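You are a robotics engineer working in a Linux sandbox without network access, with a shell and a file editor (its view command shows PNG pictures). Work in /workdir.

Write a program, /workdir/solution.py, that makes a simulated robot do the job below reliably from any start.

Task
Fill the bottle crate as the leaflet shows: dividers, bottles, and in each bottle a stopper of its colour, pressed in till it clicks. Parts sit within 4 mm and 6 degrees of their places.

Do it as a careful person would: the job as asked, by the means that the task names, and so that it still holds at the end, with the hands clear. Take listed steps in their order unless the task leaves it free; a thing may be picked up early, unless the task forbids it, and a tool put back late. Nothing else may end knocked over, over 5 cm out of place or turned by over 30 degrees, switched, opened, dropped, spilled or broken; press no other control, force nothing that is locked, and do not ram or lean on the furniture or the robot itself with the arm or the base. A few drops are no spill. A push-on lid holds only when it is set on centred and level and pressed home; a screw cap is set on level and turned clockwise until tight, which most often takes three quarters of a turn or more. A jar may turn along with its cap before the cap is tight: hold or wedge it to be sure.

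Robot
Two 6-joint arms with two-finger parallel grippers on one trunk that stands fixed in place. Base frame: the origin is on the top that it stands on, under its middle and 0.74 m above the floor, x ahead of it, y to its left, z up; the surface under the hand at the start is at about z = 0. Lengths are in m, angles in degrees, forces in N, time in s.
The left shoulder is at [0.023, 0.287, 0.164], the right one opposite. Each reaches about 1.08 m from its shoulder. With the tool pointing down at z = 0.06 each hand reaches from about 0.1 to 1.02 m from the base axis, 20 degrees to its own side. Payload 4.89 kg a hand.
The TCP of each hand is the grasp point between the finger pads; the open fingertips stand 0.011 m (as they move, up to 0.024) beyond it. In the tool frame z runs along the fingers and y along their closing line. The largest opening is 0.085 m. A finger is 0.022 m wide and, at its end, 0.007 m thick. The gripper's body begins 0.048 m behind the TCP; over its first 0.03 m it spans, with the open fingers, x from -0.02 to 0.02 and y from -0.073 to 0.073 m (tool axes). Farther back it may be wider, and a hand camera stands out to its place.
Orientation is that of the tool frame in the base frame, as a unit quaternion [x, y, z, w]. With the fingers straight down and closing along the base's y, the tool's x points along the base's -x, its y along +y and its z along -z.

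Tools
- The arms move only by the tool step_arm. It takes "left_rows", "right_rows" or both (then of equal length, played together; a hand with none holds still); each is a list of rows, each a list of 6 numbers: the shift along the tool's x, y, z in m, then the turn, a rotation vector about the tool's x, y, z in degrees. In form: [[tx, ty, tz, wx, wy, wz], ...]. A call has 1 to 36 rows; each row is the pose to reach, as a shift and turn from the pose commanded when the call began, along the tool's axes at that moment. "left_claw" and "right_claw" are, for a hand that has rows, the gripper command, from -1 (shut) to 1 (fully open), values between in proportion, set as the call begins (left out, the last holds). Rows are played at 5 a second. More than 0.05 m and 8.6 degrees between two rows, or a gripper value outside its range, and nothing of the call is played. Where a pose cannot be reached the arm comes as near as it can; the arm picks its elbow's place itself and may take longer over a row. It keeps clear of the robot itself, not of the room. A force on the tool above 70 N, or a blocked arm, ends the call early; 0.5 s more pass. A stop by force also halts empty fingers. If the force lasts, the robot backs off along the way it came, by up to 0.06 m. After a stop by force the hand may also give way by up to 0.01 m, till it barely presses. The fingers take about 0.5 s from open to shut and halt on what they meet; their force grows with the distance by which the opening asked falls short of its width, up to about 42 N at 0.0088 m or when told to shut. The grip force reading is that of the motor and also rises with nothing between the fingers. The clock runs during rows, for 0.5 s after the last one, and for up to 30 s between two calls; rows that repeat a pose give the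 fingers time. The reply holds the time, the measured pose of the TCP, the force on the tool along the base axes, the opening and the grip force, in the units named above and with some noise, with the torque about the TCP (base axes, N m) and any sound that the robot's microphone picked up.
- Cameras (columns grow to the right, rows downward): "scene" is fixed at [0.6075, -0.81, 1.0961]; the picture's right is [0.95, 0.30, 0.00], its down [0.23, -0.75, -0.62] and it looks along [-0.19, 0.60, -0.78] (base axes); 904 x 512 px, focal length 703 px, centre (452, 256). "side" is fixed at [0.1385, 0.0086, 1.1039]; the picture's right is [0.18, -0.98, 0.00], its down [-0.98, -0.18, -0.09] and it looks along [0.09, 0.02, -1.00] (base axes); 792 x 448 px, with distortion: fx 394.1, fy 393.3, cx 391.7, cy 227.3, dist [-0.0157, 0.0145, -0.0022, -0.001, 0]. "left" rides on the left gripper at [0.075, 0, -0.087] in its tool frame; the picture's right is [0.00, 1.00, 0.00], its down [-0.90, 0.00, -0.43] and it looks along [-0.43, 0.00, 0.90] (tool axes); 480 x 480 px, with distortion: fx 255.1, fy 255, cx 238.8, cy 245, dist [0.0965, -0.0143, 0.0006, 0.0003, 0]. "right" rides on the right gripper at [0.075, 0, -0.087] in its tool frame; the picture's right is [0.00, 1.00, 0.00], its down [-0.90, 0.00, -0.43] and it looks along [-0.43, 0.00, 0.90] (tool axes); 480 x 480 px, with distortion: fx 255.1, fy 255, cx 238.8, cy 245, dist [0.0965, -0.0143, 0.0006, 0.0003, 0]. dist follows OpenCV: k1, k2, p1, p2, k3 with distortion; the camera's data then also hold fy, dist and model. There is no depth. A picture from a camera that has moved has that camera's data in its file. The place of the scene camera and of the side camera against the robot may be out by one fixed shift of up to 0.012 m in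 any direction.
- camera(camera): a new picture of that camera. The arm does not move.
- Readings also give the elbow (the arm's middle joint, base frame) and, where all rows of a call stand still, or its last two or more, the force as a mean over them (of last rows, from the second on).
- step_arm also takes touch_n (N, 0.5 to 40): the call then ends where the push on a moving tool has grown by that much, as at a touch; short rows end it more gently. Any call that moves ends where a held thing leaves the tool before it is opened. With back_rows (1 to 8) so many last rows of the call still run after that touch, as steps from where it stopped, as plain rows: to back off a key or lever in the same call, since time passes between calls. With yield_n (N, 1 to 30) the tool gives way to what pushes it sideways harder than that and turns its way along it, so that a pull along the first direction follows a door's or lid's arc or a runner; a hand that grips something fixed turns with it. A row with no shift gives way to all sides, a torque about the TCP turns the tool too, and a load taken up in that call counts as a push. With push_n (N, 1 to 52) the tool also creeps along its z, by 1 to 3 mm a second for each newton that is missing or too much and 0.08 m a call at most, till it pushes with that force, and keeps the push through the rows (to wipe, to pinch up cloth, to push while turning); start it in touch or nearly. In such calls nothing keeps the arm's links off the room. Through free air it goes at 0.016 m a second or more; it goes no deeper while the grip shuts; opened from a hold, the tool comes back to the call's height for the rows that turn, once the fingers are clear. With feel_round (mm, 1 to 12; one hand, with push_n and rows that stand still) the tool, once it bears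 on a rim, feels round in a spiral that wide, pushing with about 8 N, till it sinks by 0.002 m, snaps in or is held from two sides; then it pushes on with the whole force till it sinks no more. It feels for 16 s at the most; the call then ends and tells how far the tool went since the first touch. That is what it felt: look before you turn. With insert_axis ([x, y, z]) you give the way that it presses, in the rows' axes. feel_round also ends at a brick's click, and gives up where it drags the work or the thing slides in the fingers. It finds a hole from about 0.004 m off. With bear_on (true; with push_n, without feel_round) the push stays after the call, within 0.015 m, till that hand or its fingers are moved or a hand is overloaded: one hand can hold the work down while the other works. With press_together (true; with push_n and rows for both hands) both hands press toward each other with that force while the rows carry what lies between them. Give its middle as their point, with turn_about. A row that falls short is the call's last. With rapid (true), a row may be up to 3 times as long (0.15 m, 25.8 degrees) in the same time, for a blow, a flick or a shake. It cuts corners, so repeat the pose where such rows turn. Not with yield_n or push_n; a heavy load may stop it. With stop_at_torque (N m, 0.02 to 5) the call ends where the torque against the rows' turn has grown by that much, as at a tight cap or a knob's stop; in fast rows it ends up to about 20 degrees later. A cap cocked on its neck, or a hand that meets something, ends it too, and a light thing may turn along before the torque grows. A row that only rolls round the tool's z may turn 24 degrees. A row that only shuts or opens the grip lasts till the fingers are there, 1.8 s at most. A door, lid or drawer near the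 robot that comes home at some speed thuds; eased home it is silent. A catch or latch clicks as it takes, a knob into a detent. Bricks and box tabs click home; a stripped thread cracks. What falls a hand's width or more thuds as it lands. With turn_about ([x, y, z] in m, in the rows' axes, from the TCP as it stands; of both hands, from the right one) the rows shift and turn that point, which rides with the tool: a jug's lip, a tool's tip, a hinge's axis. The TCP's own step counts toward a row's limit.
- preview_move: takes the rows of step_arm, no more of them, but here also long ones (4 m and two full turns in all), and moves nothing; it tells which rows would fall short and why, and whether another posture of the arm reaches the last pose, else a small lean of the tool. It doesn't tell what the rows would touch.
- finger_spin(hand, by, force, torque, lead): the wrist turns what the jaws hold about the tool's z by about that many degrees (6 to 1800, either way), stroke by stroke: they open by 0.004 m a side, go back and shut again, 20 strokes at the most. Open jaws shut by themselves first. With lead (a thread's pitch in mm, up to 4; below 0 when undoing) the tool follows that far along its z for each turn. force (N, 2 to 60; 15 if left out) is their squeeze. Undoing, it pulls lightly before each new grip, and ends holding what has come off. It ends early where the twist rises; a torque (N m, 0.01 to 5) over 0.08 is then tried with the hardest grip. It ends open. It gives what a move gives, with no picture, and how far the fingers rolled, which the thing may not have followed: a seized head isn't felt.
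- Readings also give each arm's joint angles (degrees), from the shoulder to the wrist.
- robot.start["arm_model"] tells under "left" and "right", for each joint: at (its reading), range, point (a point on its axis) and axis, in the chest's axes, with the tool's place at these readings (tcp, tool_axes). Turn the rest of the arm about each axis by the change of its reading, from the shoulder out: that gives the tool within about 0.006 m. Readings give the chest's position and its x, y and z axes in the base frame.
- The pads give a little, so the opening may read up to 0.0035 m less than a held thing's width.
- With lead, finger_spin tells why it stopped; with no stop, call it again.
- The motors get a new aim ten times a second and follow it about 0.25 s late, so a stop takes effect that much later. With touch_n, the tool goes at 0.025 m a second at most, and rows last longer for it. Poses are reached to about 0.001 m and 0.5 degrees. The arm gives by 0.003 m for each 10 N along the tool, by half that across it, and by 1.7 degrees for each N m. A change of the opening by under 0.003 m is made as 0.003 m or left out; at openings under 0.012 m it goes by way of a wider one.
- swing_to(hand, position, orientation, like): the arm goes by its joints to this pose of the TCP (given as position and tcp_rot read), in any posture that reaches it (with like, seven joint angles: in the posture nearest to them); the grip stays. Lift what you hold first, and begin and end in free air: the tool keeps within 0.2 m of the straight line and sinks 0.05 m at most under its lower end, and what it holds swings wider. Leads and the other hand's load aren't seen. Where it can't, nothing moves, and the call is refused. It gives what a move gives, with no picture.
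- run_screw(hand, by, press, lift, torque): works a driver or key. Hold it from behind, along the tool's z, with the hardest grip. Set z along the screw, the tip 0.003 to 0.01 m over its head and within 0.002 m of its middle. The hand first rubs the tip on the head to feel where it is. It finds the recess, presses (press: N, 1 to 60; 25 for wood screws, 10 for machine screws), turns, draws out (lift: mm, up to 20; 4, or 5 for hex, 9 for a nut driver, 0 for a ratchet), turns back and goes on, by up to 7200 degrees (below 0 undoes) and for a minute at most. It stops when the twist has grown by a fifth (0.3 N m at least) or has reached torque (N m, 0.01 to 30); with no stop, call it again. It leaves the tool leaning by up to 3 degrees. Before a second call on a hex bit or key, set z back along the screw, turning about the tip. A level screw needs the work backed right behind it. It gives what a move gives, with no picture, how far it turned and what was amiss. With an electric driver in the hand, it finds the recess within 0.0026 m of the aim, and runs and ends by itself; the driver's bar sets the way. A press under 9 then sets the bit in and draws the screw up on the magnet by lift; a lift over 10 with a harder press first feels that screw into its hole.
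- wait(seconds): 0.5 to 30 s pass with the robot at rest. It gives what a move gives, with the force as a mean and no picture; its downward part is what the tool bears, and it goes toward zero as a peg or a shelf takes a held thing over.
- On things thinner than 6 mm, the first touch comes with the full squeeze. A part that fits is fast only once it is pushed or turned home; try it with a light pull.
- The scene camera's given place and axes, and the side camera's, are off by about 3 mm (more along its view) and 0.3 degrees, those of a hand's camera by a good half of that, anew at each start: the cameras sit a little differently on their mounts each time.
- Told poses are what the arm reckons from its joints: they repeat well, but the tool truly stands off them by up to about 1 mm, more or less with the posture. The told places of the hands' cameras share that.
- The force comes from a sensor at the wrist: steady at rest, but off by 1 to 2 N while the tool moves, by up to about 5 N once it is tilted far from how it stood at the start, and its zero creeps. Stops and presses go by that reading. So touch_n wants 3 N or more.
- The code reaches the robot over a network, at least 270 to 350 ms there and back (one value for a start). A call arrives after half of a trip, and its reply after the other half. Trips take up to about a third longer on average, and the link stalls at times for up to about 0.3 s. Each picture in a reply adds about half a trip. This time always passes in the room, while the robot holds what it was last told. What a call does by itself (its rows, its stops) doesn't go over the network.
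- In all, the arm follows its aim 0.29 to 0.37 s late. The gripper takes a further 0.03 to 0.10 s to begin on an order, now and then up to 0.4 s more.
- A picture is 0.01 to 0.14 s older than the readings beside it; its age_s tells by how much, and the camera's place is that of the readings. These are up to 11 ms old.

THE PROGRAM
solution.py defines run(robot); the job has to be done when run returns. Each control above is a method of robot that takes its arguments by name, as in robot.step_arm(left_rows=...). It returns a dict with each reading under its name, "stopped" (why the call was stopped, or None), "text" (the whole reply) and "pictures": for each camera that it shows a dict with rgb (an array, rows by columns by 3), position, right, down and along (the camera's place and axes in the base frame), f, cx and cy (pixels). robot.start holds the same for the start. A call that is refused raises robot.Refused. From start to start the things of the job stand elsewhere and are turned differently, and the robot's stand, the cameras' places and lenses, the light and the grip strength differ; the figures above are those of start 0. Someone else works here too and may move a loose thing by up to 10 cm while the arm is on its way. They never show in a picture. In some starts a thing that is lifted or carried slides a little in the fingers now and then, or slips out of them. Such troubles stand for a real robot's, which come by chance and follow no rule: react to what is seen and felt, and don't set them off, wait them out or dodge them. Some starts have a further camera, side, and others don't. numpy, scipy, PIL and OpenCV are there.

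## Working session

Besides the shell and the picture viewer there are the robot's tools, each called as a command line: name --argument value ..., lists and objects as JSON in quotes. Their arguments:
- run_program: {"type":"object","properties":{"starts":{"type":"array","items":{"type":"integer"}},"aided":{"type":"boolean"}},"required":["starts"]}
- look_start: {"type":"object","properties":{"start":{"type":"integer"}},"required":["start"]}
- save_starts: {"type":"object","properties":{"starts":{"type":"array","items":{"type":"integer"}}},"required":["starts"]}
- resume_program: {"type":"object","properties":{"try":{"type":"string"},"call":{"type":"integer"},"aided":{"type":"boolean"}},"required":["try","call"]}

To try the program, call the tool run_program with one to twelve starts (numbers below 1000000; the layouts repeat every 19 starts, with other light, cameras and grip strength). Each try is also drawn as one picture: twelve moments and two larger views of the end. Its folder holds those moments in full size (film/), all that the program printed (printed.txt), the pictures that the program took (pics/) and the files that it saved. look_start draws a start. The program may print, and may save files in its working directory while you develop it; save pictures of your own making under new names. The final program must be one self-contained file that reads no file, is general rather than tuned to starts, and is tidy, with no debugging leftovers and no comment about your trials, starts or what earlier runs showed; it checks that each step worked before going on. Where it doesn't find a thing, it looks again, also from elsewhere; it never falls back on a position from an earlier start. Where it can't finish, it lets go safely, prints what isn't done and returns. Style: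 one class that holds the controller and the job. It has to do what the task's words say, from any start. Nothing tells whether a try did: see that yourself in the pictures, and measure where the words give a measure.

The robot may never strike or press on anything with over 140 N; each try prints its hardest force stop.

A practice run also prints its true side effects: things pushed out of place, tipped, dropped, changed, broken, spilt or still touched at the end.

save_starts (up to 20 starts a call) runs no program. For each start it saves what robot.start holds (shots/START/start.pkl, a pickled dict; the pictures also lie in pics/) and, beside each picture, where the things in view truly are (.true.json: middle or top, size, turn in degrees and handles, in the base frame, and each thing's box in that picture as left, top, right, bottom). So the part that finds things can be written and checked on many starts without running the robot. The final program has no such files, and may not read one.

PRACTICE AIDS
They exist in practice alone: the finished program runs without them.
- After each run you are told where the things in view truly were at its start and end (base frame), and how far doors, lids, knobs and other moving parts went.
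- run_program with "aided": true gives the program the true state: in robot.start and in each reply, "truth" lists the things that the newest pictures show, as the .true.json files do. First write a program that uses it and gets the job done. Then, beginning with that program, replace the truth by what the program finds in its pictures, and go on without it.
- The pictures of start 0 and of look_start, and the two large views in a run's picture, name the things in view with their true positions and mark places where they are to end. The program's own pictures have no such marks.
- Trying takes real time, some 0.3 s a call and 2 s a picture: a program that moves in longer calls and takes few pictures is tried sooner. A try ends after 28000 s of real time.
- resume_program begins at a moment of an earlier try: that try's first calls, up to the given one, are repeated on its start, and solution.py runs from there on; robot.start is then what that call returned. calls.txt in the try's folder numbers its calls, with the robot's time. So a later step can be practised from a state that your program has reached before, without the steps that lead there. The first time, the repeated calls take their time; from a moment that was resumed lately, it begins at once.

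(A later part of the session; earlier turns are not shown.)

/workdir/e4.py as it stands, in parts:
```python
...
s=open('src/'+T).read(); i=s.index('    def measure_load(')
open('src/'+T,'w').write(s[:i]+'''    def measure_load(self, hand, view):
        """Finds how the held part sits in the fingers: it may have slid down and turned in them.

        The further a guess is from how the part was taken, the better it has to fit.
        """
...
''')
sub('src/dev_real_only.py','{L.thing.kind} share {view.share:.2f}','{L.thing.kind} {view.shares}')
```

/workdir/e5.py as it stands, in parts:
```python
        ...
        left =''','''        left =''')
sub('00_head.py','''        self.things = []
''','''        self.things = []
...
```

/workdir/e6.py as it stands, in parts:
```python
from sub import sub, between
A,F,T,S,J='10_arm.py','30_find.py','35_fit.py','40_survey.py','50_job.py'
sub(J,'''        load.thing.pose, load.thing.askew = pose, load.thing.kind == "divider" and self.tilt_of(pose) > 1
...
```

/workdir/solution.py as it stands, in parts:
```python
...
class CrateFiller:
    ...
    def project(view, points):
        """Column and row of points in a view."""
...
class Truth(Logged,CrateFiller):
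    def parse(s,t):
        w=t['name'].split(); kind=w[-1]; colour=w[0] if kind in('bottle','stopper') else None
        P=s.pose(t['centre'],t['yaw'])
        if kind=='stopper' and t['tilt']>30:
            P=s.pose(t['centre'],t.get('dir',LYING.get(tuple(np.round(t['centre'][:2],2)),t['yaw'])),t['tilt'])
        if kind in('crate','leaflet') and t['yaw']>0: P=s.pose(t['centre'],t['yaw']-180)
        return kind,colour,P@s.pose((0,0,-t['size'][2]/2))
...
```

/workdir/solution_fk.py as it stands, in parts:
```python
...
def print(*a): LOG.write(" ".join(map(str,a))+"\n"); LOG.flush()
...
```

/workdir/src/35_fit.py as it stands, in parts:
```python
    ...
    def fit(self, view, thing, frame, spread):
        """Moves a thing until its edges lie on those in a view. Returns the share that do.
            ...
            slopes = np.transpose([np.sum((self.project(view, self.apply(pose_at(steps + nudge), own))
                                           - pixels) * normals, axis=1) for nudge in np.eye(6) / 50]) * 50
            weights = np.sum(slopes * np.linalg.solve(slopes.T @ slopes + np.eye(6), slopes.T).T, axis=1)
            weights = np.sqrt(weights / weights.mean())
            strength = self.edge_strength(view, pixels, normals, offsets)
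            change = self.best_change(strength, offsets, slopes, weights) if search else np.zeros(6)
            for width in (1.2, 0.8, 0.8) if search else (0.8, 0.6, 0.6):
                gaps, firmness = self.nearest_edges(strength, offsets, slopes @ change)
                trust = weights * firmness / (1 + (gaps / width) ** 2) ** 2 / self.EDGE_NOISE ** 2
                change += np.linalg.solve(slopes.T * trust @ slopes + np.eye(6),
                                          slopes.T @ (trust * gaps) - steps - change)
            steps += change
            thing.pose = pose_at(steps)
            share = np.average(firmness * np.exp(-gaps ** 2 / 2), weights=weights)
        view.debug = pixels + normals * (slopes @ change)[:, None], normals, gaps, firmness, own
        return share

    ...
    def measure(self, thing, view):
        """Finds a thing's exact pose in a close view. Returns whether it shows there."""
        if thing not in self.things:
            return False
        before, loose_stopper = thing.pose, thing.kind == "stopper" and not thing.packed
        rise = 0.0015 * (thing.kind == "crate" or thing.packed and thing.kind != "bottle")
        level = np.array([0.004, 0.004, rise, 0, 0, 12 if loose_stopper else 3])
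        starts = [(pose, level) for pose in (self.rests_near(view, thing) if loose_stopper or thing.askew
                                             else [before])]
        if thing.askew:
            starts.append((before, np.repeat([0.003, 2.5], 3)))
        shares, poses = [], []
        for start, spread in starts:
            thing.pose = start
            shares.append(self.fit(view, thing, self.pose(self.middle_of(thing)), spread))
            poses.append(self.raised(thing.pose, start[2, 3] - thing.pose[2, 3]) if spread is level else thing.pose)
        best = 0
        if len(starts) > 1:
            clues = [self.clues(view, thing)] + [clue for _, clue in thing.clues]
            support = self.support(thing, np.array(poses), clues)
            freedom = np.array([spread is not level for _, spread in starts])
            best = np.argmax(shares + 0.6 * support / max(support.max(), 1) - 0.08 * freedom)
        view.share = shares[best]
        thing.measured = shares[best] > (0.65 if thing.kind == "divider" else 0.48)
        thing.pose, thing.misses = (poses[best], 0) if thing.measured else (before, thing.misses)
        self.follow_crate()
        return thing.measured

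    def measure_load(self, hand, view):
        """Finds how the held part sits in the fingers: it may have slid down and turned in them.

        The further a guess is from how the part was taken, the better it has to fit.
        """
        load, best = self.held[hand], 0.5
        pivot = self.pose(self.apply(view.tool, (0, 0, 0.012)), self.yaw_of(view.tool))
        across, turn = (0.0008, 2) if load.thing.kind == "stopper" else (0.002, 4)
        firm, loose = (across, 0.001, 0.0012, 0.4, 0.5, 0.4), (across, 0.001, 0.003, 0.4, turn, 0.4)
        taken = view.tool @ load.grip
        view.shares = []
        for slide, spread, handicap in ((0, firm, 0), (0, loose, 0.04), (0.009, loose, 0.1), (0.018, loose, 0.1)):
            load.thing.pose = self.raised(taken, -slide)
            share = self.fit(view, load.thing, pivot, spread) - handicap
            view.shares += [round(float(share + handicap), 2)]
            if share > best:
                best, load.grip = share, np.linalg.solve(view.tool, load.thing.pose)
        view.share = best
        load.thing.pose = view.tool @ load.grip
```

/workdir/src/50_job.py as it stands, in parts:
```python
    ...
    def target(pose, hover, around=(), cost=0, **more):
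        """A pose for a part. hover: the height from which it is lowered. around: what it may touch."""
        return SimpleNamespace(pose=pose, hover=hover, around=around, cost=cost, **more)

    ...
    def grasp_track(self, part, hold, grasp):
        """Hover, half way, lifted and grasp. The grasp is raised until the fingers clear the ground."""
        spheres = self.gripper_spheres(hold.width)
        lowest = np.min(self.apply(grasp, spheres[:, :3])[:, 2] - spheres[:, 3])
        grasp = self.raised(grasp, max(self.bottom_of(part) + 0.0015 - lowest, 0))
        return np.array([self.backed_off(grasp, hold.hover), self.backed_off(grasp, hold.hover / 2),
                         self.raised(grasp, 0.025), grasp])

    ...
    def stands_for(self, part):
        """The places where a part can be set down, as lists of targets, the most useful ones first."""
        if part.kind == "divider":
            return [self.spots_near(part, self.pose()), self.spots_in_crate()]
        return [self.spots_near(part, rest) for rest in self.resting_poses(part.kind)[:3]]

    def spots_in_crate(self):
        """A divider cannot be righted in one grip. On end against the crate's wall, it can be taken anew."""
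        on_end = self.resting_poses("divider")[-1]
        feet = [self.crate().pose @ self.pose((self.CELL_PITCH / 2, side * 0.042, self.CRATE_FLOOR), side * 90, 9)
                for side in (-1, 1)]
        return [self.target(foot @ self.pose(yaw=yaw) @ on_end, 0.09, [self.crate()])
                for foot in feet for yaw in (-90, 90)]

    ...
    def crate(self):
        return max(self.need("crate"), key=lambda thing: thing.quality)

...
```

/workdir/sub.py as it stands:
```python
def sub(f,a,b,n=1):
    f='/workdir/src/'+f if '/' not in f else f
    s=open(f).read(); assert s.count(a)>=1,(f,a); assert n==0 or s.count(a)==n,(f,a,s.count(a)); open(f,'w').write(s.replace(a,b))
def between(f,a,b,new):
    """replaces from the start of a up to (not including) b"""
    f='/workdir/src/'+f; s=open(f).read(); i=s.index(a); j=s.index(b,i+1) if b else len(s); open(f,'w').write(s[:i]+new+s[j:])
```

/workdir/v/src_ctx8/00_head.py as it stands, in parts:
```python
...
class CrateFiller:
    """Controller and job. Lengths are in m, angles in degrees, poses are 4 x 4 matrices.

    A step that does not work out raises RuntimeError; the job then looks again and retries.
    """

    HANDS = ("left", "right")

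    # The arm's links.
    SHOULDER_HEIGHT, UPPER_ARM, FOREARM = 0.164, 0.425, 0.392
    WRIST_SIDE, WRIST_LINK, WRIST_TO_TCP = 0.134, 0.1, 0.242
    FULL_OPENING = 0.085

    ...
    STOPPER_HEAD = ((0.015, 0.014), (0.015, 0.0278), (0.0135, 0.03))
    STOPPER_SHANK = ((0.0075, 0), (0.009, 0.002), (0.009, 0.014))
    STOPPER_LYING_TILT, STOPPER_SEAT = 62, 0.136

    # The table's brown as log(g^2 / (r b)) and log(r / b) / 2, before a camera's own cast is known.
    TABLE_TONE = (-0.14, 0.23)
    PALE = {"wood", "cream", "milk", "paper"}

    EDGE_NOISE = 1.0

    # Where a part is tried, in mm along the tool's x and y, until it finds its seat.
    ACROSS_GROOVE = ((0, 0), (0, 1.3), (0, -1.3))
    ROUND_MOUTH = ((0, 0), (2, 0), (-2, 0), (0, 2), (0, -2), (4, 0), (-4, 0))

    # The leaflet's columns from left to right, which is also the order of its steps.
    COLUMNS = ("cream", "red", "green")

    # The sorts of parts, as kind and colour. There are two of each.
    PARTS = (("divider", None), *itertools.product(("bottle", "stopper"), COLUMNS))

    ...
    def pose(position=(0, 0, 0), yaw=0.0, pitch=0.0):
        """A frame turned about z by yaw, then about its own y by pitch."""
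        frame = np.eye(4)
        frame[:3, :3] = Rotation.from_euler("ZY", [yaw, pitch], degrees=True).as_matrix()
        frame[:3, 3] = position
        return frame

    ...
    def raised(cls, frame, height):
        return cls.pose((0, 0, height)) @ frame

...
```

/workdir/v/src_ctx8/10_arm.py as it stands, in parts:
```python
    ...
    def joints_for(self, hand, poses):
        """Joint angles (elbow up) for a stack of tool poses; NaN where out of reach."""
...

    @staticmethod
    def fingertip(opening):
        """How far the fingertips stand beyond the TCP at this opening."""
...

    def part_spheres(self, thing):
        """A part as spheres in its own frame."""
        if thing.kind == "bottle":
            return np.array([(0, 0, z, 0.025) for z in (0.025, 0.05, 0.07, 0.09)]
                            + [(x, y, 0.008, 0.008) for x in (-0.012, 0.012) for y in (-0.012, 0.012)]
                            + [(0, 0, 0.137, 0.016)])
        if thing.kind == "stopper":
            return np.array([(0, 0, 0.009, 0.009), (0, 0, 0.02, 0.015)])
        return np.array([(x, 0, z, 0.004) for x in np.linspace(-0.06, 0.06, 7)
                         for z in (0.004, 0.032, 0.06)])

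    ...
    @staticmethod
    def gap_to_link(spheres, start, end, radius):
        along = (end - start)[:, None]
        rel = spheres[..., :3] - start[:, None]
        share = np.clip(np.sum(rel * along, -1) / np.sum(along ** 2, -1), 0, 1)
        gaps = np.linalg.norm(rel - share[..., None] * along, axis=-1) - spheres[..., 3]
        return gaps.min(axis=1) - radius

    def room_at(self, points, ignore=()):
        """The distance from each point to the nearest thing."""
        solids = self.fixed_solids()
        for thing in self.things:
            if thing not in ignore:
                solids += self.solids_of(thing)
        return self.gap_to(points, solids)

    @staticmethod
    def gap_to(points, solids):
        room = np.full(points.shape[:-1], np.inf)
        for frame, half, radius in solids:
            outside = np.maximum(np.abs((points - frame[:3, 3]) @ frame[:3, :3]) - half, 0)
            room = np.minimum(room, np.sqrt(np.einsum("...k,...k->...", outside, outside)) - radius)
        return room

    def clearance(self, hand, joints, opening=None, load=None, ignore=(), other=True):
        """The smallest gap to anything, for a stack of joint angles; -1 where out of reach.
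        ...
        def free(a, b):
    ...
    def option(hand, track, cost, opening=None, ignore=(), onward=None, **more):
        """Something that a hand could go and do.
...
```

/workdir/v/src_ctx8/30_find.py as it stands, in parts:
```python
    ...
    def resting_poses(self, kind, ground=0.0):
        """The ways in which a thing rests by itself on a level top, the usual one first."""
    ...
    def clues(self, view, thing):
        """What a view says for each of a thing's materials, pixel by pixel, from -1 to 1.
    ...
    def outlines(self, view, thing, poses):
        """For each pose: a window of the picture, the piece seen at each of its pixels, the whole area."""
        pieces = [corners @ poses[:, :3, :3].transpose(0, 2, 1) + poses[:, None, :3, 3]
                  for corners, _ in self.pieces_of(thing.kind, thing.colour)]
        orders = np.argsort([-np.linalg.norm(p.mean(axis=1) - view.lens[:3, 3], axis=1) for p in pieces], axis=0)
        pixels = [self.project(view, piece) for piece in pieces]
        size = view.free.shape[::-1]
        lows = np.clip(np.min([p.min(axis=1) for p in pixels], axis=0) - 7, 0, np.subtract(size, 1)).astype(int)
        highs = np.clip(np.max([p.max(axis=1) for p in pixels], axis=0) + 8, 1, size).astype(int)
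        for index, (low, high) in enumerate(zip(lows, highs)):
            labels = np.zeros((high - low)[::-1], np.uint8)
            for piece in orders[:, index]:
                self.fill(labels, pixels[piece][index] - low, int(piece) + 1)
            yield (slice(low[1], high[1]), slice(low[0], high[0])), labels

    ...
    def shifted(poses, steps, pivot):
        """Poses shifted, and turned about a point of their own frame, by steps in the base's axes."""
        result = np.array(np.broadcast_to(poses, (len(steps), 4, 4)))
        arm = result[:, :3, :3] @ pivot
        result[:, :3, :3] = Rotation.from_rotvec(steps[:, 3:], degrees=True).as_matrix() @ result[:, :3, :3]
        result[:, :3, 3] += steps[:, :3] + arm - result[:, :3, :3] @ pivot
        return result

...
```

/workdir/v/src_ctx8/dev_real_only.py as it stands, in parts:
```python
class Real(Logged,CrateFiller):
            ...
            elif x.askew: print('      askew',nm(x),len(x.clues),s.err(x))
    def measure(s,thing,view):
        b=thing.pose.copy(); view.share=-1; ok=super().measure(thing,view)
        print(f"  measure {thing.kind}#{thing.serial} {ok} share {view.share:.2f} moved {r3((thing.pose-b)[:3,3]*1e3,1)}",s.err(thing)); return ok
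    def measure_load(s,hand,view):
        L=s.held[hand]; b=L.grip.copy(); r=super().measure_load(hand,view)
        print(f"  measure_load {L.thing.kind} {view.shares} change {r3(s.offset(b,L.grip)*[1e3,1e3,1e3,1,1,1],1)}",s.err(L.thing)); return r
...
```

```bash
cd /workdir && for s in 3 7 10 15; do echo == $s; grep -n -B2 HIT v/fake$s.txt | cut -c1-250 | head -12; done
```

```text
== 3
339-    #252 picture 42 left
340-  measure stopper [0.44, -0.42, 0.015] True
341:HIT left -0.009 nowalls -0.009 noother -0.007 [] [0.8  0.67] [[72.0, 71.0, 46.0, 145.0, 146.0, -122.0], [60.0, -20.0, 50.0, 30.0, 90.0, -122.0]]
== 7
213-    #155 t296.0 r n3 {} [0.263, 0.26, 0.1681] e [0.0, -0.0, 0.0, 0.0, 0.0, 0.0] F [0.0, 0.0, 0.0] T [0.0, 0.0, 0.0] w 0.03 
214-  insert
215:HIT left -0.016 nowalls -0.016 noother 0.055 [] [0.8  0.57] [[-15.0, -20.0, 50.0, 30.0, 90.0, -105.0], [0.0, 0.0, 85.0, 85.0, 90.0, -105.0]]
== 10
188-    #138 t266.4 r n2 {} [0.337, 0.056, 0.1681] e [-0.0, 0.0, 0.0, 0.0, 0.0, 0.0] F [0.0, 0.0, 0.0] T [0.0, 0.0, 0.0] w 0.03 
189-  insert
190:HIT right -0.01 nowalls -0.01 noother -0.01 ['bottle crate'] [0.8  0.62] [[46.0, 11.0, 105.0, 116.0, 90.0, -45.0], [24.0, -8.0, 111.0, 104.0, 90.0, -51.0]]
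== 15
215-    #158 t299.2 r n2 {} [0.423, 0.046, 0.1681] e [0.0, -0.0, 0.0, -0.0, 0.0, 0.0] F [0.0, 0.0, 0.0] T [0.0, 0.0, 0.0] w 0.03 
216-  insert
217:HIT right -0.02 nowalls -0.02 noother -0.02 ['bottle crate'] [0.8  0.62] [[39.0, 16.0, 98.0, 114.0, 90.0, -167.0], [28.0, -14.0, 117.0, 102.0, 90.0, -152.0]]
```

```bash
cd /workdir && cat > t_div.py <<'E'
import re,sys,glob,numpy as np
for f in sorted(sum((glob.glob(f'runs/{r}_start*/log.txt') for r in sys.argv[1:]),[])):
    L=open(f).read().split('\n')
    for i,l in enumerate(L):
        if l.startswith('  measure_load divider') and L[i-1].startswith('  measure crate') and 'err' in l and 'err' in L[i-1]:
            g=lambda s:np.array(eval(re.search(r'err (\[.*?\])',s).group(1))); y=lambda s:float(re.search(r'dyaw (\S+)',s).group(1))
            rows=[]
            for m in L[i+1:]:
                if not m.startswith('    #') or 'claw' in m: break
                rows.append(m)
            if not rows: continue
            pos=lambda m:eval(re.search(r'\} (\[.*?\])',m).group(1))
            h=rows[0].split()[2]; p=pos(rows[0]); lean=re.search(r'lean (\d+)',[x for x in L[:i] if x.startswith('  pick')][-1]).group(1)
            st=[(re.search(r'row (\d+)',m).group(1),round(pos(m)[2]*1e3,1),round(pos(m)[1]*1e3,1)) for m in rows if "'touch_n': 4" in m and 'TOUCH' in m]
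            print(f[5:-8].replace('_start','/'),h,'lean',lean,'near' if p[0]<.355 else 'far ','rel',np.round(g(l)-g(L[i-1]),1).tolist(),'dyaw %.1f'%(y(l)-y(L[i-1])),re.search(r'tilt \S+',l).group(0),st)
E
python3 t_div.py 016 017 018
```

```text
016/1 r lean 15 near rel [0.7, 0.5, -0.7] dyaw -0.3 tilt 0.4/0 []
016/1 r lean 15 near rel [0.4, -0.8, 2.1] dyaw -0.4 tilt 0.1/0 []
016/10 l lean 15 far  rel [-0.5, -0.7, -0.6] dyaw -0.2 tilt 0.3/0 []
016/10 l lean 15 far  rel [-0.8, -0.8, 0.0] dyaw 0.7 tilt 0.2/1 [('33', 131.0, -138.1), ('14', 135.3, -139.4), ('29', 131.1, -137.8)]
016/10 l lean 15 near rel [0.4, 0.1, -0.5] dyaw 0.0 tilt 1.0/1 []
016/11 r lean 15 near rel [0.8, 0.4, 0.9] dyaw -0.1 tilt 0.3/0 []
016/3 r lean 15 near rel [-0.2, 0.2, 1.8] dyaw -0.0 tilt 0.3/0 []
016/3 r lean 15 near rel [0.1, 0.2, -2.3] dyaw -0.2 tilt 0.3/0 []
016/6 r lean 15 near rel [0.3, 0.4, 0.0] dyaw 0.3 tilt 2.0/2 []
016/6 r lean 15 near rel [-1.2, 0.4, 3.6] dyaw -0.3 tilt 0.7/0 [('13', 135.5, -92.5)]
016/7 r lean 15 near rel [0.4, 0.2, -1.3] dyaw 0.5 tilt 0.5/0 []
016/7 r lean 15 near rel [0.6, -0.1, -3.1] dyaw 0.1 tilt 0.6/0 []
016/8 r lean 15 near rel [-0.5, 0.9, 0.2] dyaw 0.2 tilt 2.1/0 []
016/8 r lean 15 near rel [0.0, -0.3, -2.9] dyaw -0.1 tilt 4.1/0 [('36', 131.9, -42.6), ('33', 132.2, -40.6), ('34', 131.6, -42.1)]
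016/8 r lean 15 far  rel [1.8, -0.9, -0.8] dyaw -0.1 tilt 0.9/4 [('36', 132.5, -42.2), ('20', 136.1, -44.2), ('33', 132.1, -40.8)]
016/8 r lean 15 far  rel [3.0, -0.8, -0.3] dyaw 0.1 tilt 0.3/4 [('36', 131.3, -42.3), ('26', 134.7, -43.8), ('31', 131.8, -41.7)]
016/8 l lean 15 near rel [0.4, -0.5, -2.1] dyaw -0.2 tilt 0.3/0 []
016/9 l lean 15 near rel [0.0, 0.3, -2.6] dyaw 0.1 tilt 0.3/0 []
016/9 l lean 15 near rel [-0.7, -0.1, -2.2] dyaw 0.1 tilt 0.1/0 []
017/11 l lean 0 near rel [1.0, -0.3, -1.0] dyaw -0.4 tilt 0.2/0 []
017/11 r lean 49 near rel [0.0, -0.0, 1.6] dyaw 0.3 tilt 0.3/0 []
017/12 r lean 0 far  rel [-0.2, -0.3, 0.0] dyaw 0.5 tilt 0.4/0 [('16', 134.9, 20.3), ('12', 137.2, 19.6), ('27', 132.3, 21.4)]
017/12 r lean 0 far  rel [-0.1, 0.3, 0.3] dyaw 0.3 tilt 0.4/0 []
017/13 l lean 1 near rel [0.6, 1.2, -0.1] dyaw 0.6 tilt 0.5/0 [('15', 134.9, 19.8)]
017/13 r lean 2 near rel [0.0, 1.4, 0.9] dyaw 0.0 tilt 0.3/0 []
017/14 r lean 7 near rel [0.5, 0.3, 0.4] dyaw -0.4 tilt 0.2/0 []
017/14 r lean 50 far  rel [0.3, 0.6, 1.0] dyaw -0.1 tilt 2.9/2 [('30', 133.6, -89.6), ('27', 131.4, -90.7), ('25', 133.0, -87.6)]
017/14 r lean 50 far  rel [1.8, 0.3, 1.9] dyaw 0.5 tilt 0.5/1 [('12', 136.2, -88.7), ('29', 133.1, -88.8), ('26', 131.8, -87.2)]
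017/14 r lean 50 far  rel [1.9, 0.2, 2.3] dyaw 0.8 tilt 0.4/1 [('12', 135.9, -88.1), ('27', 133.2, -89.6), ('23', 132.4, -86.5)]
017/14 r lean 48 far  rel [9.1, 0.1, 9.4] dyaw -0.7 tilt 0.9/0 [('23', 133.2, -87.1), ('18', 132.6, -88.4), ('11', 135.1, -84.8)]
017/14 r lean 48 far  rel [9.2, 0.4, 5.4] dyaw -0.1 tilt 2.9/1 [('26', 132.0, -87.6), ('22', 130.3, -87.7), ('22', 132.5, -86.3)]
017/14 r lean 48 far  rel [7.2, 1.0, 5.6] dyaw -0.2 tilt 0.9/1 [('23', 132.1, -86.8), ('24', 131.9, -87.7), ('23', 132.5, -86.2)]
017/15 r lean 3 near rel [1.2, 0.5, -0.5] dyaw -0.5 tilt 0.2/0 []
017/15 l lean 50 far  rel [-1.8, 0.5, 0.8] dyaw 0.2 tilt 0.3/1 [('16', 134.7, -139.4)]
017/16 l lean 0 far  rel [-0.1, -0.6, 0.4] dyaw -0.3 tilt 0.6/0 []
017/16 r lean 24 far  rel [-0.5, 1.1, -1.6] dyaw 0.1 tilt 0.2/0 []
018/11 l lean 0 far  rel [-0.1, 0.2, -0.3] dyaw 0.1 tilt 0.4/0 []
018/11 l lean 0 far  rel [-0.4, -0.4, 0.1] dyaw -0.2 tilt 0.6/0 []
018/12 r lean 0 near rel [0.7, -0.6, -0.5] dyaw -0.1 tilt 0.2/0 []
018/12 r lean 0 near rel [-0.3, -0.5, -0.3] dyaw -0.3 tilt 0.3/0 []
018/13 r lean 0 near rel [0.3, 0.3, -0.6] dyaw 0.3 tilt 0.3/0 []
018/13 r lean 0 near rel [0.3, 0.9, 0.4] dyaw -0.3 tilt 0.3/0 []
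018/14 r lean 0 near rel [-0.1, -0.1, 0.5] dyaw -0.3 tilt 0.5/0 []
018/14 r lean 0 near rel [-0.2, -0.1, 0.4] dyaw -0.4 tilt 2.9/3 []
018/15 l lean 0 near rel [0.0, 0.2, 0.2] dyaw -0.1 tilt 0.5/0 []
018/15 l lean 0 near rel [-0.4, 1.2, 0.5] dyaw -0.3 tilt 0.1/0 [('15', 136.6, -142.1)]
018/16 r lean 0 far  rel [-0.5, 0.2, 0.8] dyaw -0.3 tilt 0.5/0 []
018/16 r lean 0 far  rel [-0.4, 0.2, 0.7] dyaw -0.1 tilt 0.5/0 []
018/17 l lean 0 near rel [0.5, 0.1, -0.3] dyaw -0.4 tilt 0.5/0 []
018/17 l lean 0 near rel [0.0, 0.1, -0.1] dyaw -0.4 tilt 0.4/0 [('14', 136.2, 58.6), ('15', 135.8, 59.8), ('11', 137.0, 58.0)]
018/17 l lean 0 far  rel [0.3, -0.4, 0.6] dyaw -0.5 tilt 0.5/0 []
018/18 r lean 0 near rel [0.4, -0.8, -0.9] dyaw -0.1 tilt 0.2/0 []
018/18 r lean 0 near rel [0.4, -1.0, -0.5] dyaw -0.1 tilt 0.8/0 []
```

```bash
cd /workdir && grep -n -B9 -A52 "did not close" runs/018_start12/log.txt | grep -v "^.*#[0-9]* t.*n[0-9]* {} " | sed -e 's/ e \[.*\] F / F /; s/ T \[[^]]*\]//' | cut -c1-200
```

```text
284-RESULT stopper cream [-0.062, -0.031] True
285-STEP stopper red [0.0, 0.031] cpu 41
286-    #215 t456.1 r n17 {'right_claw': 0.08} [0.5518, -0.3182, 0.0928] F [0.6, 0.4, 1.0] w 0.0464 head pan, tilt: [-5.3, 60.5]
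287-  pick right stopper [0.55, -0.32] lean 0 cost 0.24
288-    #216 picture 39 right
289-  measure stopper#74 True share 0.90 moved [0.4, 0.5, -0.0] err [-0.6, -1.1, -0.0] tilt 0.0/0
291-    #218 t462.1 r n8 {'touch_n': 5} [0.5506, -0.3191, 0.0389] F [0.4, 0.8, 0.9] w 0.0464 head pan, tilt: [-5.3, 60.5]
292-    #219 t463.8 r n3 {'right_claw': -1.0} [0.5507, -0.3192, 0.0391] F [-0.5, 1.2, 0.6] w 0.0 head pan, tilt: [-5.3, 60.5]
293:Trying again: the fingers did not close on the stopper.
294-    #220 t465.6 r n3 {'right_claw': -0.67} [0.5507, -0.3191, 0.0391] F [-0.2, 1.2, 0.4] w 0.0141 head pan, tilt: [-5.3, 60.5]
296-    #223 t470.9 r n7 {'right_claw': 0.08} [0.5507, -0.3189, 0.094] F [-0.2, 0.9, 0.3] w 0.046 head pan, tilt: [-5.3, 60.5]
297-  pick right stopper [0.55, -0.319] lean 0 cost 0.25
298-    #224 picture 40 right
299-      gone red stopper#74 [0.55, -0.319] notruth
300-  measure stopper#74 False share -1.00 moved [0.0, 0.0, 0.0] notruth
301-Trying again: the stopper does not show where it should be.
302-    #225 t473.6 r n3 {'right_claw': 0.41} [0.5507, -0.3188, 0.094] F [0.0, 0.8, 0.2] w 0.0601 head pan, tilt: [-5.3, 60.5]
305-    #231 t488.8 l n33 {'left_claw': 0.08} [0.1225, -0.1582, 0.0958] F [-0.1, -0.7, 0.0] w 0.0464 head pan, tilt: [-5.3, 60.5]
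306-  pick left stopper [0.121, -0.157] lean 0 cost 0.74
307-    #232 picture 41 left
308-  measure stopper#73 True share 0.81 moved [-0.5, -1.5, -0.0] err [-0.8, -1.6, 0.0] tilt 0.0/0
310-    #234 t494.6 l n8 {'touch_n': 5} [0.1201, -0.1596, 0.0391] F [1.0, -0.6, 1.2] w 0.0464 head pan, tilt: [-5.3, 60.5]
311-    #235 t496.3 l n3 {'left_claw': -1.0} [0.1202, -0.1596, 0.0393] F [0.9, -1.1, 0.7] w 0.03 head pan, tilt: [-5.3, 60.5]
313-  insert
315-    #239 picture 42 left
316-      new red stopper#949 [0.466, -0.346]  err [-0.9, -3.5, 0.5] tilt 62.0/61 
317-  measure bottle#125 True share 0.73 moved [-0.4, -1.4, 0.0] err [0.1, -1.6, 0.0] tilt 0.0/0
318-  measure_load stopper [0.86, 0.86, 0.86, 0.47] change [0.1, 0.4, -0.7, -0.1, -0.2, 0.0] err [0.0, -1.7, -0.1] tilt 0.3/0
320-    #241 t511.0 l n17 {'touch_n': 4} [0.3894, -0.0112, 0.1905] F [0.5, 0.0, 0.6] w 0.03 head pan, tilt: [-5.3, 60.5]
321-    #242 t512.1 l n1 {'touch_n': 5} [0.3897, -0.0112, 0.1891] F [-0.1, -0.2, 0.4] w 0.03 head pan, tilt: [-5.3, 60.5]
322-    #243 t514.5 l n11 {'touch_n': 5} [0.3897, -0.0115, 0.1852] F [-0.5, 0.0, 0.8] w 0.03 head pan, tilt: [-5.3, 60.5] | stopped in row 8 (left) TOUCH's line, as far along as the tool got
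323-    #244 t516.2 l n3 {'left_claw': 0.08} [0.3898, -0.0115, 0.1852] F [-0.1, -0.7, 0.6] w 0.0464 head pan, tilt: [-5.3, 60.5]
325-    #246 picture 43 left
326-  measure stopper#73 True share 0.75 moved [0.0, -0.2, 0.0] err [0.1, -1.9, -2.0] tilt 0.0/0
327-  press
328-    #248 t521.0 l n4 {'left_claw': -1.0} [0.3895, -0.0112, 0.2171] F [-0.3, -0.9, 0.7] w 0.0 head pan, tilt: [-5.3, 60.5]
329-    #249 t523.6 l n10 {'touch_n': 4} [0.3894, -0.0121, 0.1994] F [0.3, -0.8, 1.3] w 0.0 head pan, tilt: [-5.3, 60.5] | stopped in row 9 (left) TOUCH's line, as far along as the tool got
330-    #250 t526.1 l n8 {'push_n': 12} [0.3895, -0.0119, 0.1992] F [0.3, -0.9, 12.0] w 0.0 head pan, tilt: [-5.3, 60.5]
331-    #251 t528.6 l n8 {'push_n': 22} [0.3898, -0.0123, 0.199] F [-1.1, -0.7, 21.3] w 0.0 head pan, tilt: [-5.3, 60.5]
332-    #252 t531.2 l n8 {'push_n': 32} [0.39, -0.013, 0.198] F [-2.0, 2.2, 33.1] w 0.0 head pan, tilt: [-5.3, 60.5] | heard: snap
334-RESULT stopper red [0.0, 0.031] True
335-STEP stopper red [0.0, -0.031] cpu 49
336-    #255 t536.5 l n11 {'left_claw': 0.08} [0.5015, -0.3279, 0.0849] F [0.3, -1.1, -0.2] w 0.0464 head pan, tilt: [-5.3, 60.5]
337-  pick left stopper [0.466, -0.345] lean 17 cost 1.84
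338-    #256 picture 44 left
339-  measure stopper#949 True share 0.80 moved [-1.3, 1.0, -0.0] err [-1.3, -2.6, 0.5] tilt 62.0/61
341-    #258 t542.1 l n8 {'touch_n': 5} [0.4882, -0.3359, 0.0329] F [-0.1, -0.8, 0.7] w 0.0464 head pan, tilt: [-5.3, 60.5]
342-    #259 t543.9 l n3 {'left_claw': -1.0} [0.4884, -0.3358, 0.0329] F [0.3, -1.2, 0.8] w 0.0304 head pan, tilt: [-5.3, 60.5]
344-  insert
```

```bash
cd /workdir && grep -n -B9 -A40 "did not close" runs/018_start16/log.txt | sed -e 's/ e \[.*\] F / F /; s/ T \[[^]]*\]//' | cut -c1-170
```

```text
232-STEP stopper cream [-0.062, 0.031] cpu 37
233-    #171 t365.6 l n9 {} [0.1153, 0.0592, 0.3898] F [0.2, -0.5, 0.0] w 0.046 
234-    #173 t371.4 r n23 {'right_claw': 0.08} [0.4384, -0.4437, 0.0941] F [-0.2, 0.4, 0.1] w 0.0464 
235-  pick right stopper [0.439, -0.441] lean 0 cost 0.64
236-    #174 picture 33 right
237-  measure stopper#65 True share 0.72 moved [0.1, 0.6, -0.0] err [-1.0, 1.5, 0.0] tilt 0.0/0
238-    #175 t374.8 r n2 {} [0.4394, -0.4382, 0.0784] F [0.2, -0.3, 0.5] w 0.0464 
239-    #176 t377.3 r n8 {'touch_n': 5} [0.4389, -0.4386, 0.0395] F [0.2, -0.3, 0.2] w 0.0464 
240-    #177 t379.2 r n3 {'right_claw': -1.0} [0.4389, -0.4385, 0.0396] F [-0.1, -0.3, 0.2] w 0.0 
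241:Trying again: the fingers did not close on the stopper.
242-    #178 t381.2 r n3 {'right_claw': -0.67} [0.4389, -0.4385, 0.0396] F [-0.5, -0.1, 0.5] w 0.014 
243-    #179 t382.9 r n4 {} [0.4391, -0.4385, 0.0944] F [-0.1, 0.3, -0.6] w 0.014 
244-    #181 t386.4 r n6 {'right_claw': 0.08} [0.4397, -0.438, 0.0946] F [-0.3, -0.4, -0.4] w 0.046 
245-  pick right stopper [0.439, -0.439] lean 0 cost 0.35
246-    #182 picture 34 right
247-      gone cream stopper#65 [0.439, -0.439] notruth
248-      new cream stopper#827 [0.383, -0.392]  err [4.4, -5.0, 2.0] tilt 0.0/61 
249-  measure stopper#65 False share -1.00 moved [0.0, 0.0, 0.0] notruth
250-Trying again: the stopper does not show where it should be.
251-    #183 t388.9 r n3 {'right_claw': 0.41} [0.4396, -0.438, 0.0945] F [0.0, 0.1, -0.3] w 0.0601 
252-    #184 t390.0 r n1 {} [0.4397, -0.438, 0.0946] F [-0.2, -0.2, -0.4] w 0.0601 
253-    #186 t394.0 r n8 {'right_claw': 0.08} [0.3839, -0.3915, 0.0944] F [0.0, -0.1, 0.4] w 0.046 
254-  pick right stopper [0.383, -0.392] lean 0 cost 0.49
255-    #187 picture 35 right
256-  measure stopper#827 True share 0.82 moved [-15.4, 13.8, 6.5] err [-1.1, 0.9, 0.5] tilt 62.0/61
257-    #189 t399.5 r n7 {'right_claw': 0.08} [0.3287, -0.1796, 0.092] F [-1.1, 0.5, -0.1] w 0.046 
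258-  pick right stopper [0.323, -0.162] lean 15 cost 1.08
259-    #190 picture 36 right
260-  measure stopper#64 True share 0.84 moved [-0.7, 1.5, 0.0] err [-1.4, 1.0, 0.0] tilt 0.0/0
261-    #191 t403.0 r n2 {} [0.3276, -0.1736, 0.0757] F [-0.8, 0.6, 0.1] w 0.046 
262-    #192 t405.5 r n8 {'touch_n': 5} [0.3234, -0.1646, 0.0381] F [-1.2, 0.9, 0.1] w 0.046 
263-    #193 t407.3 r n3 {'right_claw': -1.0} [0.3234, -0.1647, 0.0383] F [-1.1, 0.4, 0.6] w 0.0296 
264-    #194 t408.8 r n3 {} [0.3239, -0.1643, 0.0589] F [-1.4, 0.3, -0.4] w 0.0296 
265-  insert
266-    #196 t413.9 r n19 {} [0.3919, 0.0489, 0.2457] F [-1.1, 0.3, -0.2] w 0.0296 
267-    #197 picture 37 right
268-  measure bottle#16 True share 0.71 moved [-0.1, 0.9, 0.0] err [-1.5, 0.9, 0.0] tilt 0.0/0
269-  measure_load stopper [0.84, 0.84, 0.86, 0.45] change [0.2, 0.4, -0.1, 0.2, -0.0, -0.0] err [-2.8, 1.6, 0.0] tilt 0.2/0
270-    #198 t417.0 r n5 {} [0.3917, 0.0488, 0.2032] F [-0.7, 0.9, 0.5] w 0.0296 
271-    #199 t421.4 r n17 {'touch_n': 4} [0.3909, 0.049, 0.188] F [-0.4, 0.6, 0.7] w 0.0296 
272-    #200 t422.5 r n1 {'touch_n': 5} [0.3909, 0.049, 0.1869] F [-0.5, 0.9, 0.6] w 0.0296 
273-    #201 t424.8 r n11 {'touch_n': 5} [0.3911, 0.0489, 0.184] F [-0.1, 0.6, 0.6] w 0.0296 stopped in row 7 (right) TOUCH's line, as far along as the tool got
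274-    #202 t426.5 r n3 {'right_claw': 0.08} [0.3911, 0.0489, 0.184] F [-0.8, 0.8, 0.5] w 0.0464 
275-    #203 t428.3 r n4 {} [0.4005, 0.0383, 0.2374] F [-0.4, 0.7, -0.3] w 0.0464 
276-    #204 picture 38 right
277-  measure stopper#64 True share 0.76 moved [-1.0, 1.1, 0.0] err [-2.5, 2.0, -2.0] tilt 0.0/0
278-  press
279-    #206 t431.3 r n4 {'right_claw': -1.0} [0.3857, 0.053, 0.2179] F [0.0, -0.2, 0.6] w 0.0 
280-    #207 t433.9 r n10 {'touch_n': 4} [0.3859, 0.053, 0.1993] F [0.1, 0.4, 1.1] w 0.0 stopped in row 9 (right) TOUCH's line, as far along as the tool got
281-    #208 t436.4 r n8 {'push_n': 12} [0.3861, 0.0534, 0.199] F [0.2, 0.0, 11.6] w 0.0 
```

```bash
cd /workdir && python3 - <<'E'
from sub import *
sub('00_head.py','''    EDGE_NOISE = 1.0

''','')
sub('00_head.py','ACROSS_GROOVE = ((0, 0), (0, 1.3), (0, -1.3))','ACROSS_GROOVE = ((0, 0), (0, 1.3), (0, -1.3), (0, 2.4), (0, -2.4))')
sub('35_fit.py',' / self.EDGE_NOISE ** 2','')
sub('35_fit.py','''        view.debug = pixels + normals * (slopes @ change)[:, None], normals, gaps, firmness, own
''','')
sub('35_fit.py','''        view.share = shares[best]
''','')
sub('35_fit.py','''        view.shares = []
''','')
sub('35_fit.py','''            view.shares += [round(float(share + handicap), 2)]
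''','')
sub('35_fit.py','''        view.share = best
''','')
sub('dev_real_only.py','''    def measure(s,thing,view):
        b=thing.pose.copy(); view.share=-1; ok=super().measure(thing,view)
        print(f"  measure {thing.kind}#{thing.serial} {ok} share {view.share:.2f}''','''    def fit(s,view,*a):
        r=super().fit(view,*a); view.shares=getattr(view,'shares',[])+[round(float(r),2)]; return r
    def measure(s,thing,view):
        b=thing.pose.copy(); view.shares=[]; ok=super().measure(thing,view)
        print(f"  measure {thing.kind}#{thing.serial} {ok} share {max(view.shares,default=-1):.2f}''')
sub('dev_real_only.py','L=s.held[hand]; b=L.grip.copy(); r=super()','L=s.held[hand]; b=L.grip.copy(); view.shares=[]; r=super()')
E
./mk; for n in 100 105 110 115 120; do echo $n $(awk -v n=$n 'length>n' solution.py | wc -l); done; wc -l solution.py; python3 -c "import black" ; python3 -c "import pyflakes"; python3 -c "import pycodestyle"; python3 --version; awk 'length>110 {print FILENAME":"FNR": "$0}' src/[0-8]*.py
```

```text
100 119
105 47
110 18
115 6
120 0
1882 solution.py
Python 3.13.15
src/10_arm.py:221:         return (pans > max(blocked[blocked < now], default=-180)) & (pans < min(blocked[blocked > now], default=180))
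src/30_find.py:83:             against = view.maps["table"] * open_view + 0.25 * thing.askew * covered * (1 - view.maps[material])
src/30_find.py:92:         orders = np.argsort([-np.linalg.norm(p.mean(axis=1) - view.lens[:3, 3], axis=1) for p in pieces], axis=0)
src/30_find.py:95:         lows = np.clip(np.min([p.min(axis=1) for p in pixels], axis=0) - 7, 0, np.subtract(size, 1)).astype(int)
src/30_find.py:139:                 poses = self.shifted(poses, self.random.normal(size=steps.shape) * (0, 0, 0, 25, 25, 0), np.zeros(3))
src/30_find.py:210:             beside_ground = cv2.dilate(np.uint8((view.maps["table"] > 0.8) | clues[0].covered), np.ones((25, 25)))
src/35_fit.py:143:             poses = np.concatenate([self.pose(yaw=yaw) @ rest @ turns for rest in rests for yaw in range(0, 360, 2)])
src/35_fit.py:165:             poses.append(self.raised(thing.pose, start[2, 3] - thing.pose[2, 3]) if spread is level else thing.pose)
src/35_fit.py:187:         for slide, spread, handicap in ((0, firm, 0), (0, loose, 0.04), (0.009, loose, 0.1), (0.018, loose, 0.1)):
src/40_survey.py:106:             wanted = (self.unseen + sum(map(self.surroundings, vague))) * (self.room_at(self.cells, vague) > 0)
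src/50_job.py:61:             options += [self.option(hand, track, cost + target.cost, ignore=target.around, target=target, turn=turn)
src/50_job.py:113:         track = self.grasp_track(part, hold, poses[np.argmin(np.abs(poses - option.track[-1]).sum(axis=(1, 2)))])
src/50_job.py:114:         gaps = self.clearance(hand, self.joints_for(hand, track), hold.opening, ignore=option.ignore, other=None)
src/50_job.py:157:         feet = [self.crate().pose @ self.pose((self.CELL_PITCH / 2, side * 0.042, self.CRATE_FLOOR), side * 90, 9)
src/50_job.py:165:         from_feet = np.min([np.linalg.norm(self.cells - foot, axis=-1) for foot in self.foot.values()], axis=0)
src/50_job.py:218:             tracks = np.array([[self.raised(pose, 0.04), pose, self.pose(shifts[index]) @ pose] for pose in poses])
src/50_job.py:265:             return self.target(self.raised(bottle.pose, self.STOPPER_SEAT), seat.entry + 0.05, [bottle], base=bottle)
src/50_job.py:309:         yield from ((part, spots, True) for part in parts if part not in upset for spots in self.stands_for(part))Traceback (most recent call last):
  File "<string>", line 1, in <module>
    import black
ModuleNotFoundError: No module named 'black'
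Traceback (most recent call last):
  File "<string>", line 1, in <module>
    import pyflakes
ModuleNotFoundError: No module named 'pyflakes'
Traceback (most recent call last):
  File "<string>", line 1, in <module>
    import pycodestyle
ModuleNotFoundError: No module named 'pycodestyle'
```

```bash
cd /workdir && python3 - <<'E'
from sub import *
sub('10_arm.py','''        return (pans > max(blocked[blocked < now], default=-180)) & (pans < min(blocked[blocked > now], default=180))
''','''        low, high = max(blocked[blocked < now], default=-180), min(blocked[blocked > now], default=180)
        return (pans > low) & (pans < high)
''')
sub('30_find.py','''            against = view.maps["table"] * open_view + 0.25 * thing.askew * covered * (1 - view.maps[material])
            votes.append(np.float32(own - against))
''','''            doubt = 0.25 * thing.askew * covered * (1 - view.maps[material])
            votes.append(np.float32(own - view.maps["table"] * open_view - doubt))
''')
sub('30_find.py','''        orders = np.argsort([-np.linalg.norm(p.mean(axis=1) - view.lens[:3, 3], axis=1) for p in pieces], axis=0)
        pixels = [self.project(view, piece) for piece in pieces]
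        size = view.free.shape[::-1]
        lows = np.clip(np.min([p.min(axis=1) for p in pixels], axis=0) - 7, 0, np.subtract(size, 1)).astype(int)
''','''        eye, size = view.lens[:3, 3], np.array(view.free.shape[::-1])
        orders = np.argsort([-np.linalg.norm(piece.mean(axis=1) - eye, axis=1) for piece in pieces], axis=0)
        pixels = [self.project(view, piece) for piece in pieces]
        lows = np.clip(np.min([p.min(axis=1) for p in pixels], axis=0) - 7, 0, size - 1).astype(int)
''')
sub('30_find.py','''        """For each pose: a window of the picture, the piece seen at each of its pixels, the whole area."""''','''        """For each pose: a window of the picture, and the number of the piece seen at each of its pixels."""''')
sub('30_find.py','''                poses = self.shifted(poses, self.random.normal(size=steps.shape) * (0, 0, 0, 25, 25, 0), np.zeros(3))
''','''                leans = self.random.normal(size=steps.shape) * (0, 0, 0, 25, 25, 0)
                poses = self.shifted(poses, leans, np.zeros(3))
''')
sub('30_find.py','''            beside_ground = cv2.dilate(np.uint8((view.maps["table"] > 0.8) | clues[0].covered), np.ones((25, 25)))
''','''            ground = np.uint8((view.maps["table"] > 0.8) | clues[0].covered)
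            beside_ground = cv2.dilate(ground, np.ones((25, 25)))
''')
sub('35_fit.py','''            poses = np.concatenate([self.pose(yaw=yaw) @ rest @ turns for rest in rests for yaw in range(0, 360, 2)])
''','''            poses = np.concatenate([self.pose(yaw=yaw) @ rest @ turns
                                    for rest in rests for yaw in range(0, 360, 2)])
''')
sub('35_fit.py','''            poses.append(self.raised(thing.pose, start[2, 3] - thing.pose[2, 3]) if spread is level else thing.pose)
''','''            poses.append(self.raised(thing.pose, (start[2, 3] - thing.pose[2, 3]) * (spread is level)))
''')
sub('35_fit.py','''        for slide, spread, handicap in ((0, firm, 0), (0, loose, 0.04), (0.009, loose, 0.1), (0.018, loose, 0.1)):
''','''        guesses = (0, firm, 0), (0, loose, 0.04), (0.009, loose, 0.1), (0.018, loose, 0.1)
        for slide, spread, handicap in guesses:
''')
sub('40_survey.py','''            wanted = (self.unseen + sum(map(self.surroundings, vague))) * (self.room_at(self.cells, vague) > 0)
''','''            wanted = self.unseen + sum(map(self.surroundings, vague))
            wanted *= self.room_at(self.cells, vague) > 0
''')
sub('50_job.py','''            options += [self.option(hand, track, cost + target.cost, ignore=target.around, target=target, turn=turn)
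                        for track, cost, turn in zip(tracks, costs, turns[usable])]
''','''            options += [self.option(hand, track, cost, ignore=target.around, target=target, turn=turn)
                        for track, cost, turn in zip(tracks, costs + target.cost, turns[usable])]
''')
sub('50_job.py','''        track = self.grasp_track(part, hold, poses[np.argmin(np.abs(poses - option.track[-1]).sum(axis=(1, 2)))])
        gaps = self.clearance(hand, self.joints_for(hand, track), hold.opening, ignore=option.ignore, other=None)
''','''        nearest = np.argmin(np.abs(poses - option.track[-1]).sum(axis=(1, 2)))
        track = self.grasp_track(part, hold, poses[nearest])
        joints = self.joints_for(hand, track)
        gaps = self.clearance(hand, joints, hold.opening, ignore=option.ignore, other=None)
''')
sub('50_job.py','''        feet = [self.crate().pose @ self.pose((self.CELL_PITCH / 2, side * 0.042, self.CRATE_FLOOR), side * 90, 9)
                for side in (-1, 1)]
        return [self.target(foot @ self.pose(yaw=yaw) @ on_end, 0.09, [self.crate()])
''','''        feet = [self.pose((self.CELL_PITCH / 2, side * 0.042, self.CRATE_FLOOR), side * 90, 9)
                for side in (-1, 1)]
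        return [self.target(crate.pose @ foot @ self.pose(yaw=yaw) @ on_end, 0.09, [crate])
''')
sub('50_job.py','''        on_end = self.resting_poses("divider")[-1]
''','''        crate, on_end = self.crate(), self.resting_poses("divider")[-1]
''')
sub('50_job.py','''        from_feet = np.min([np.linalg.norm(self.cells - foot, axis=-1) for foot in self.foot.values()], axis=0)
''','''        from_feet = np.minimum(*(np.linalg.norm(self.cells - foot, axis=-1) for foot in self.foot.values()))
''')
sub('50_job.py','''            tracks = np.array([[self.raised(pose, 0.04), pose, self.pose(shifts[index]) @ pose] for pose in poses])
''','''            shift = self.pose(shifts[index])
            tracks = np.array([[self.raised(pose, 0.04), pose, shift @ pose] for pose in poses])
''')
sub('50_job.py','''            return self.target(self.raised(bottle.pose, self.STOPPER_SEAT), seat.entry + 0.05, [bottle], base=bottle)
''','''            mouth = self.raised(bottle.pose, self.STOPPER_SEAT)
            return self.target(mouth, seat.entry + 0.05, [bottle], base=bottle)
''')
sub('50_job.py','''        yield from ((part, spots, True) for part in parts if part not in upset for spots in self.stands_for(part))
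''','''        upright = [part for part in parts if part not in upset]
        yield from ((part, spots, True) for part in upright for spots in self.stands_for(part))
''')
sub('00_head.py','''    A step that does not work out raises RuntimeError; the job then looks again and retries.
''','''    The hand cameras keep a map of the things on the table. Each part is measured from close by before
    it is taken, and again together with its seat before it goes in by touch. A step that does not work
    out raises RuntimeError; the job then looks again and retries.

    The records that are passed around:
        thing   an entry of the map: kind, colour and pose; packed once it sits in the crate, askew if
                it has fallen and may rest in any pose
        view    a picture of a hand's camera, with the pose of its lens
        load    what a hand holds: the thing, the hold, and grip, the thing's pose in the tool frame
        seat    a step of the leaflet: a sort of part and its pose in the crate
        target  a pose in the base frame at which a part can be set down
        option  a short track of tool poses for one hand, with its cost
''')
E
./mk; awk 'length>110 {print FILENAME":"FNR": "$0}' src/[0-8]*.py; python3 - <<'E'
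import ast,re
s=open('/workdir/solution.py').read(); t=ast.parse(s)
cls=[n for n in t.body if isinstance(n,ast.ClassDef)][0]
names=[n.name for n in cls.body if isinstance(n,ast.FunctionDef)]+[x.id for n in cls.body if isinstance(n,ast.Assign) for x in ast.walk(n.targets[0]) if isinstance(x,ast.Name)]
print([n for n in names if len(re.findall(r'\b'+n+r'\b',s))<2])
for f in cls.body:
    if isinstance(f,ast.FunctionDef):
        st={x.id for x in ast.walk(f) if isinstance(x,ast.Name) and isinstance(x.ctx,ast.Store)}|{a.arg for a in f.args.args}; ld={x.id for x in ast.walk(f) if isinstance(x,ast.Name) and isinstance(x.ctx,ast.Load)}
        if st-ld-{'_'}: print(f.name,st-ld-{'_'})
print([f.name for f in cls.body if isinstance(f,ast.FunctionDef) and not ast.get_docstring(f) and f.end_lineno-f.lineno>4])
E
```

```text
['__init__']
part_spheres {'self'}
['__init__', 'gap_to_link', 'gap_to']
```

```bash
cd /workdir && python3 - <<'E'
from sub import *
sub('10_arm.py','''    def part_spheres(self, thing):''','''    @staticmethod
    def part_spheres(thing):''')
sub('10_arm.py','''    def gap_to_link(spheres, start, end, radius):
''','''    def gap_to_link(spheres, start, end, radius):
        """For each posture the smallest gap between its spheres and a link."""
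''')
sub('10_arm.py','''    def gap_to(points, solids):
''','''    def gap_to(points, solids):
        """The distance from each point to the nearest of some rounded boxes."""
''')
E
cat > sumup <<'E'
#!/bin/bash
# usage: ./sumup RUN
for d in $(ls -d runs/$1_start* | sort -V); do f=$d/log.txt; [ -f $f ] || f=$d/printed.txt
echo "== ${d#runs/} snaps $(grep -c 'heard: snap' $f) thuds $(grep -c -i 'thud' $f) leant $(grep -c leant $f) puts $(grep -c put_down $f) $(grep -E '^END' $f) $(grep -E 'filled|Not done' $f | cut -c1-90)"
grep -E "Trying|CRASH|withdrawn" $f | sed 's/Trying again: /   /' | cut -c1-130 | uniq -c; done
E
chmod +x sumup; ./mk real
```

```text
(no output)
```

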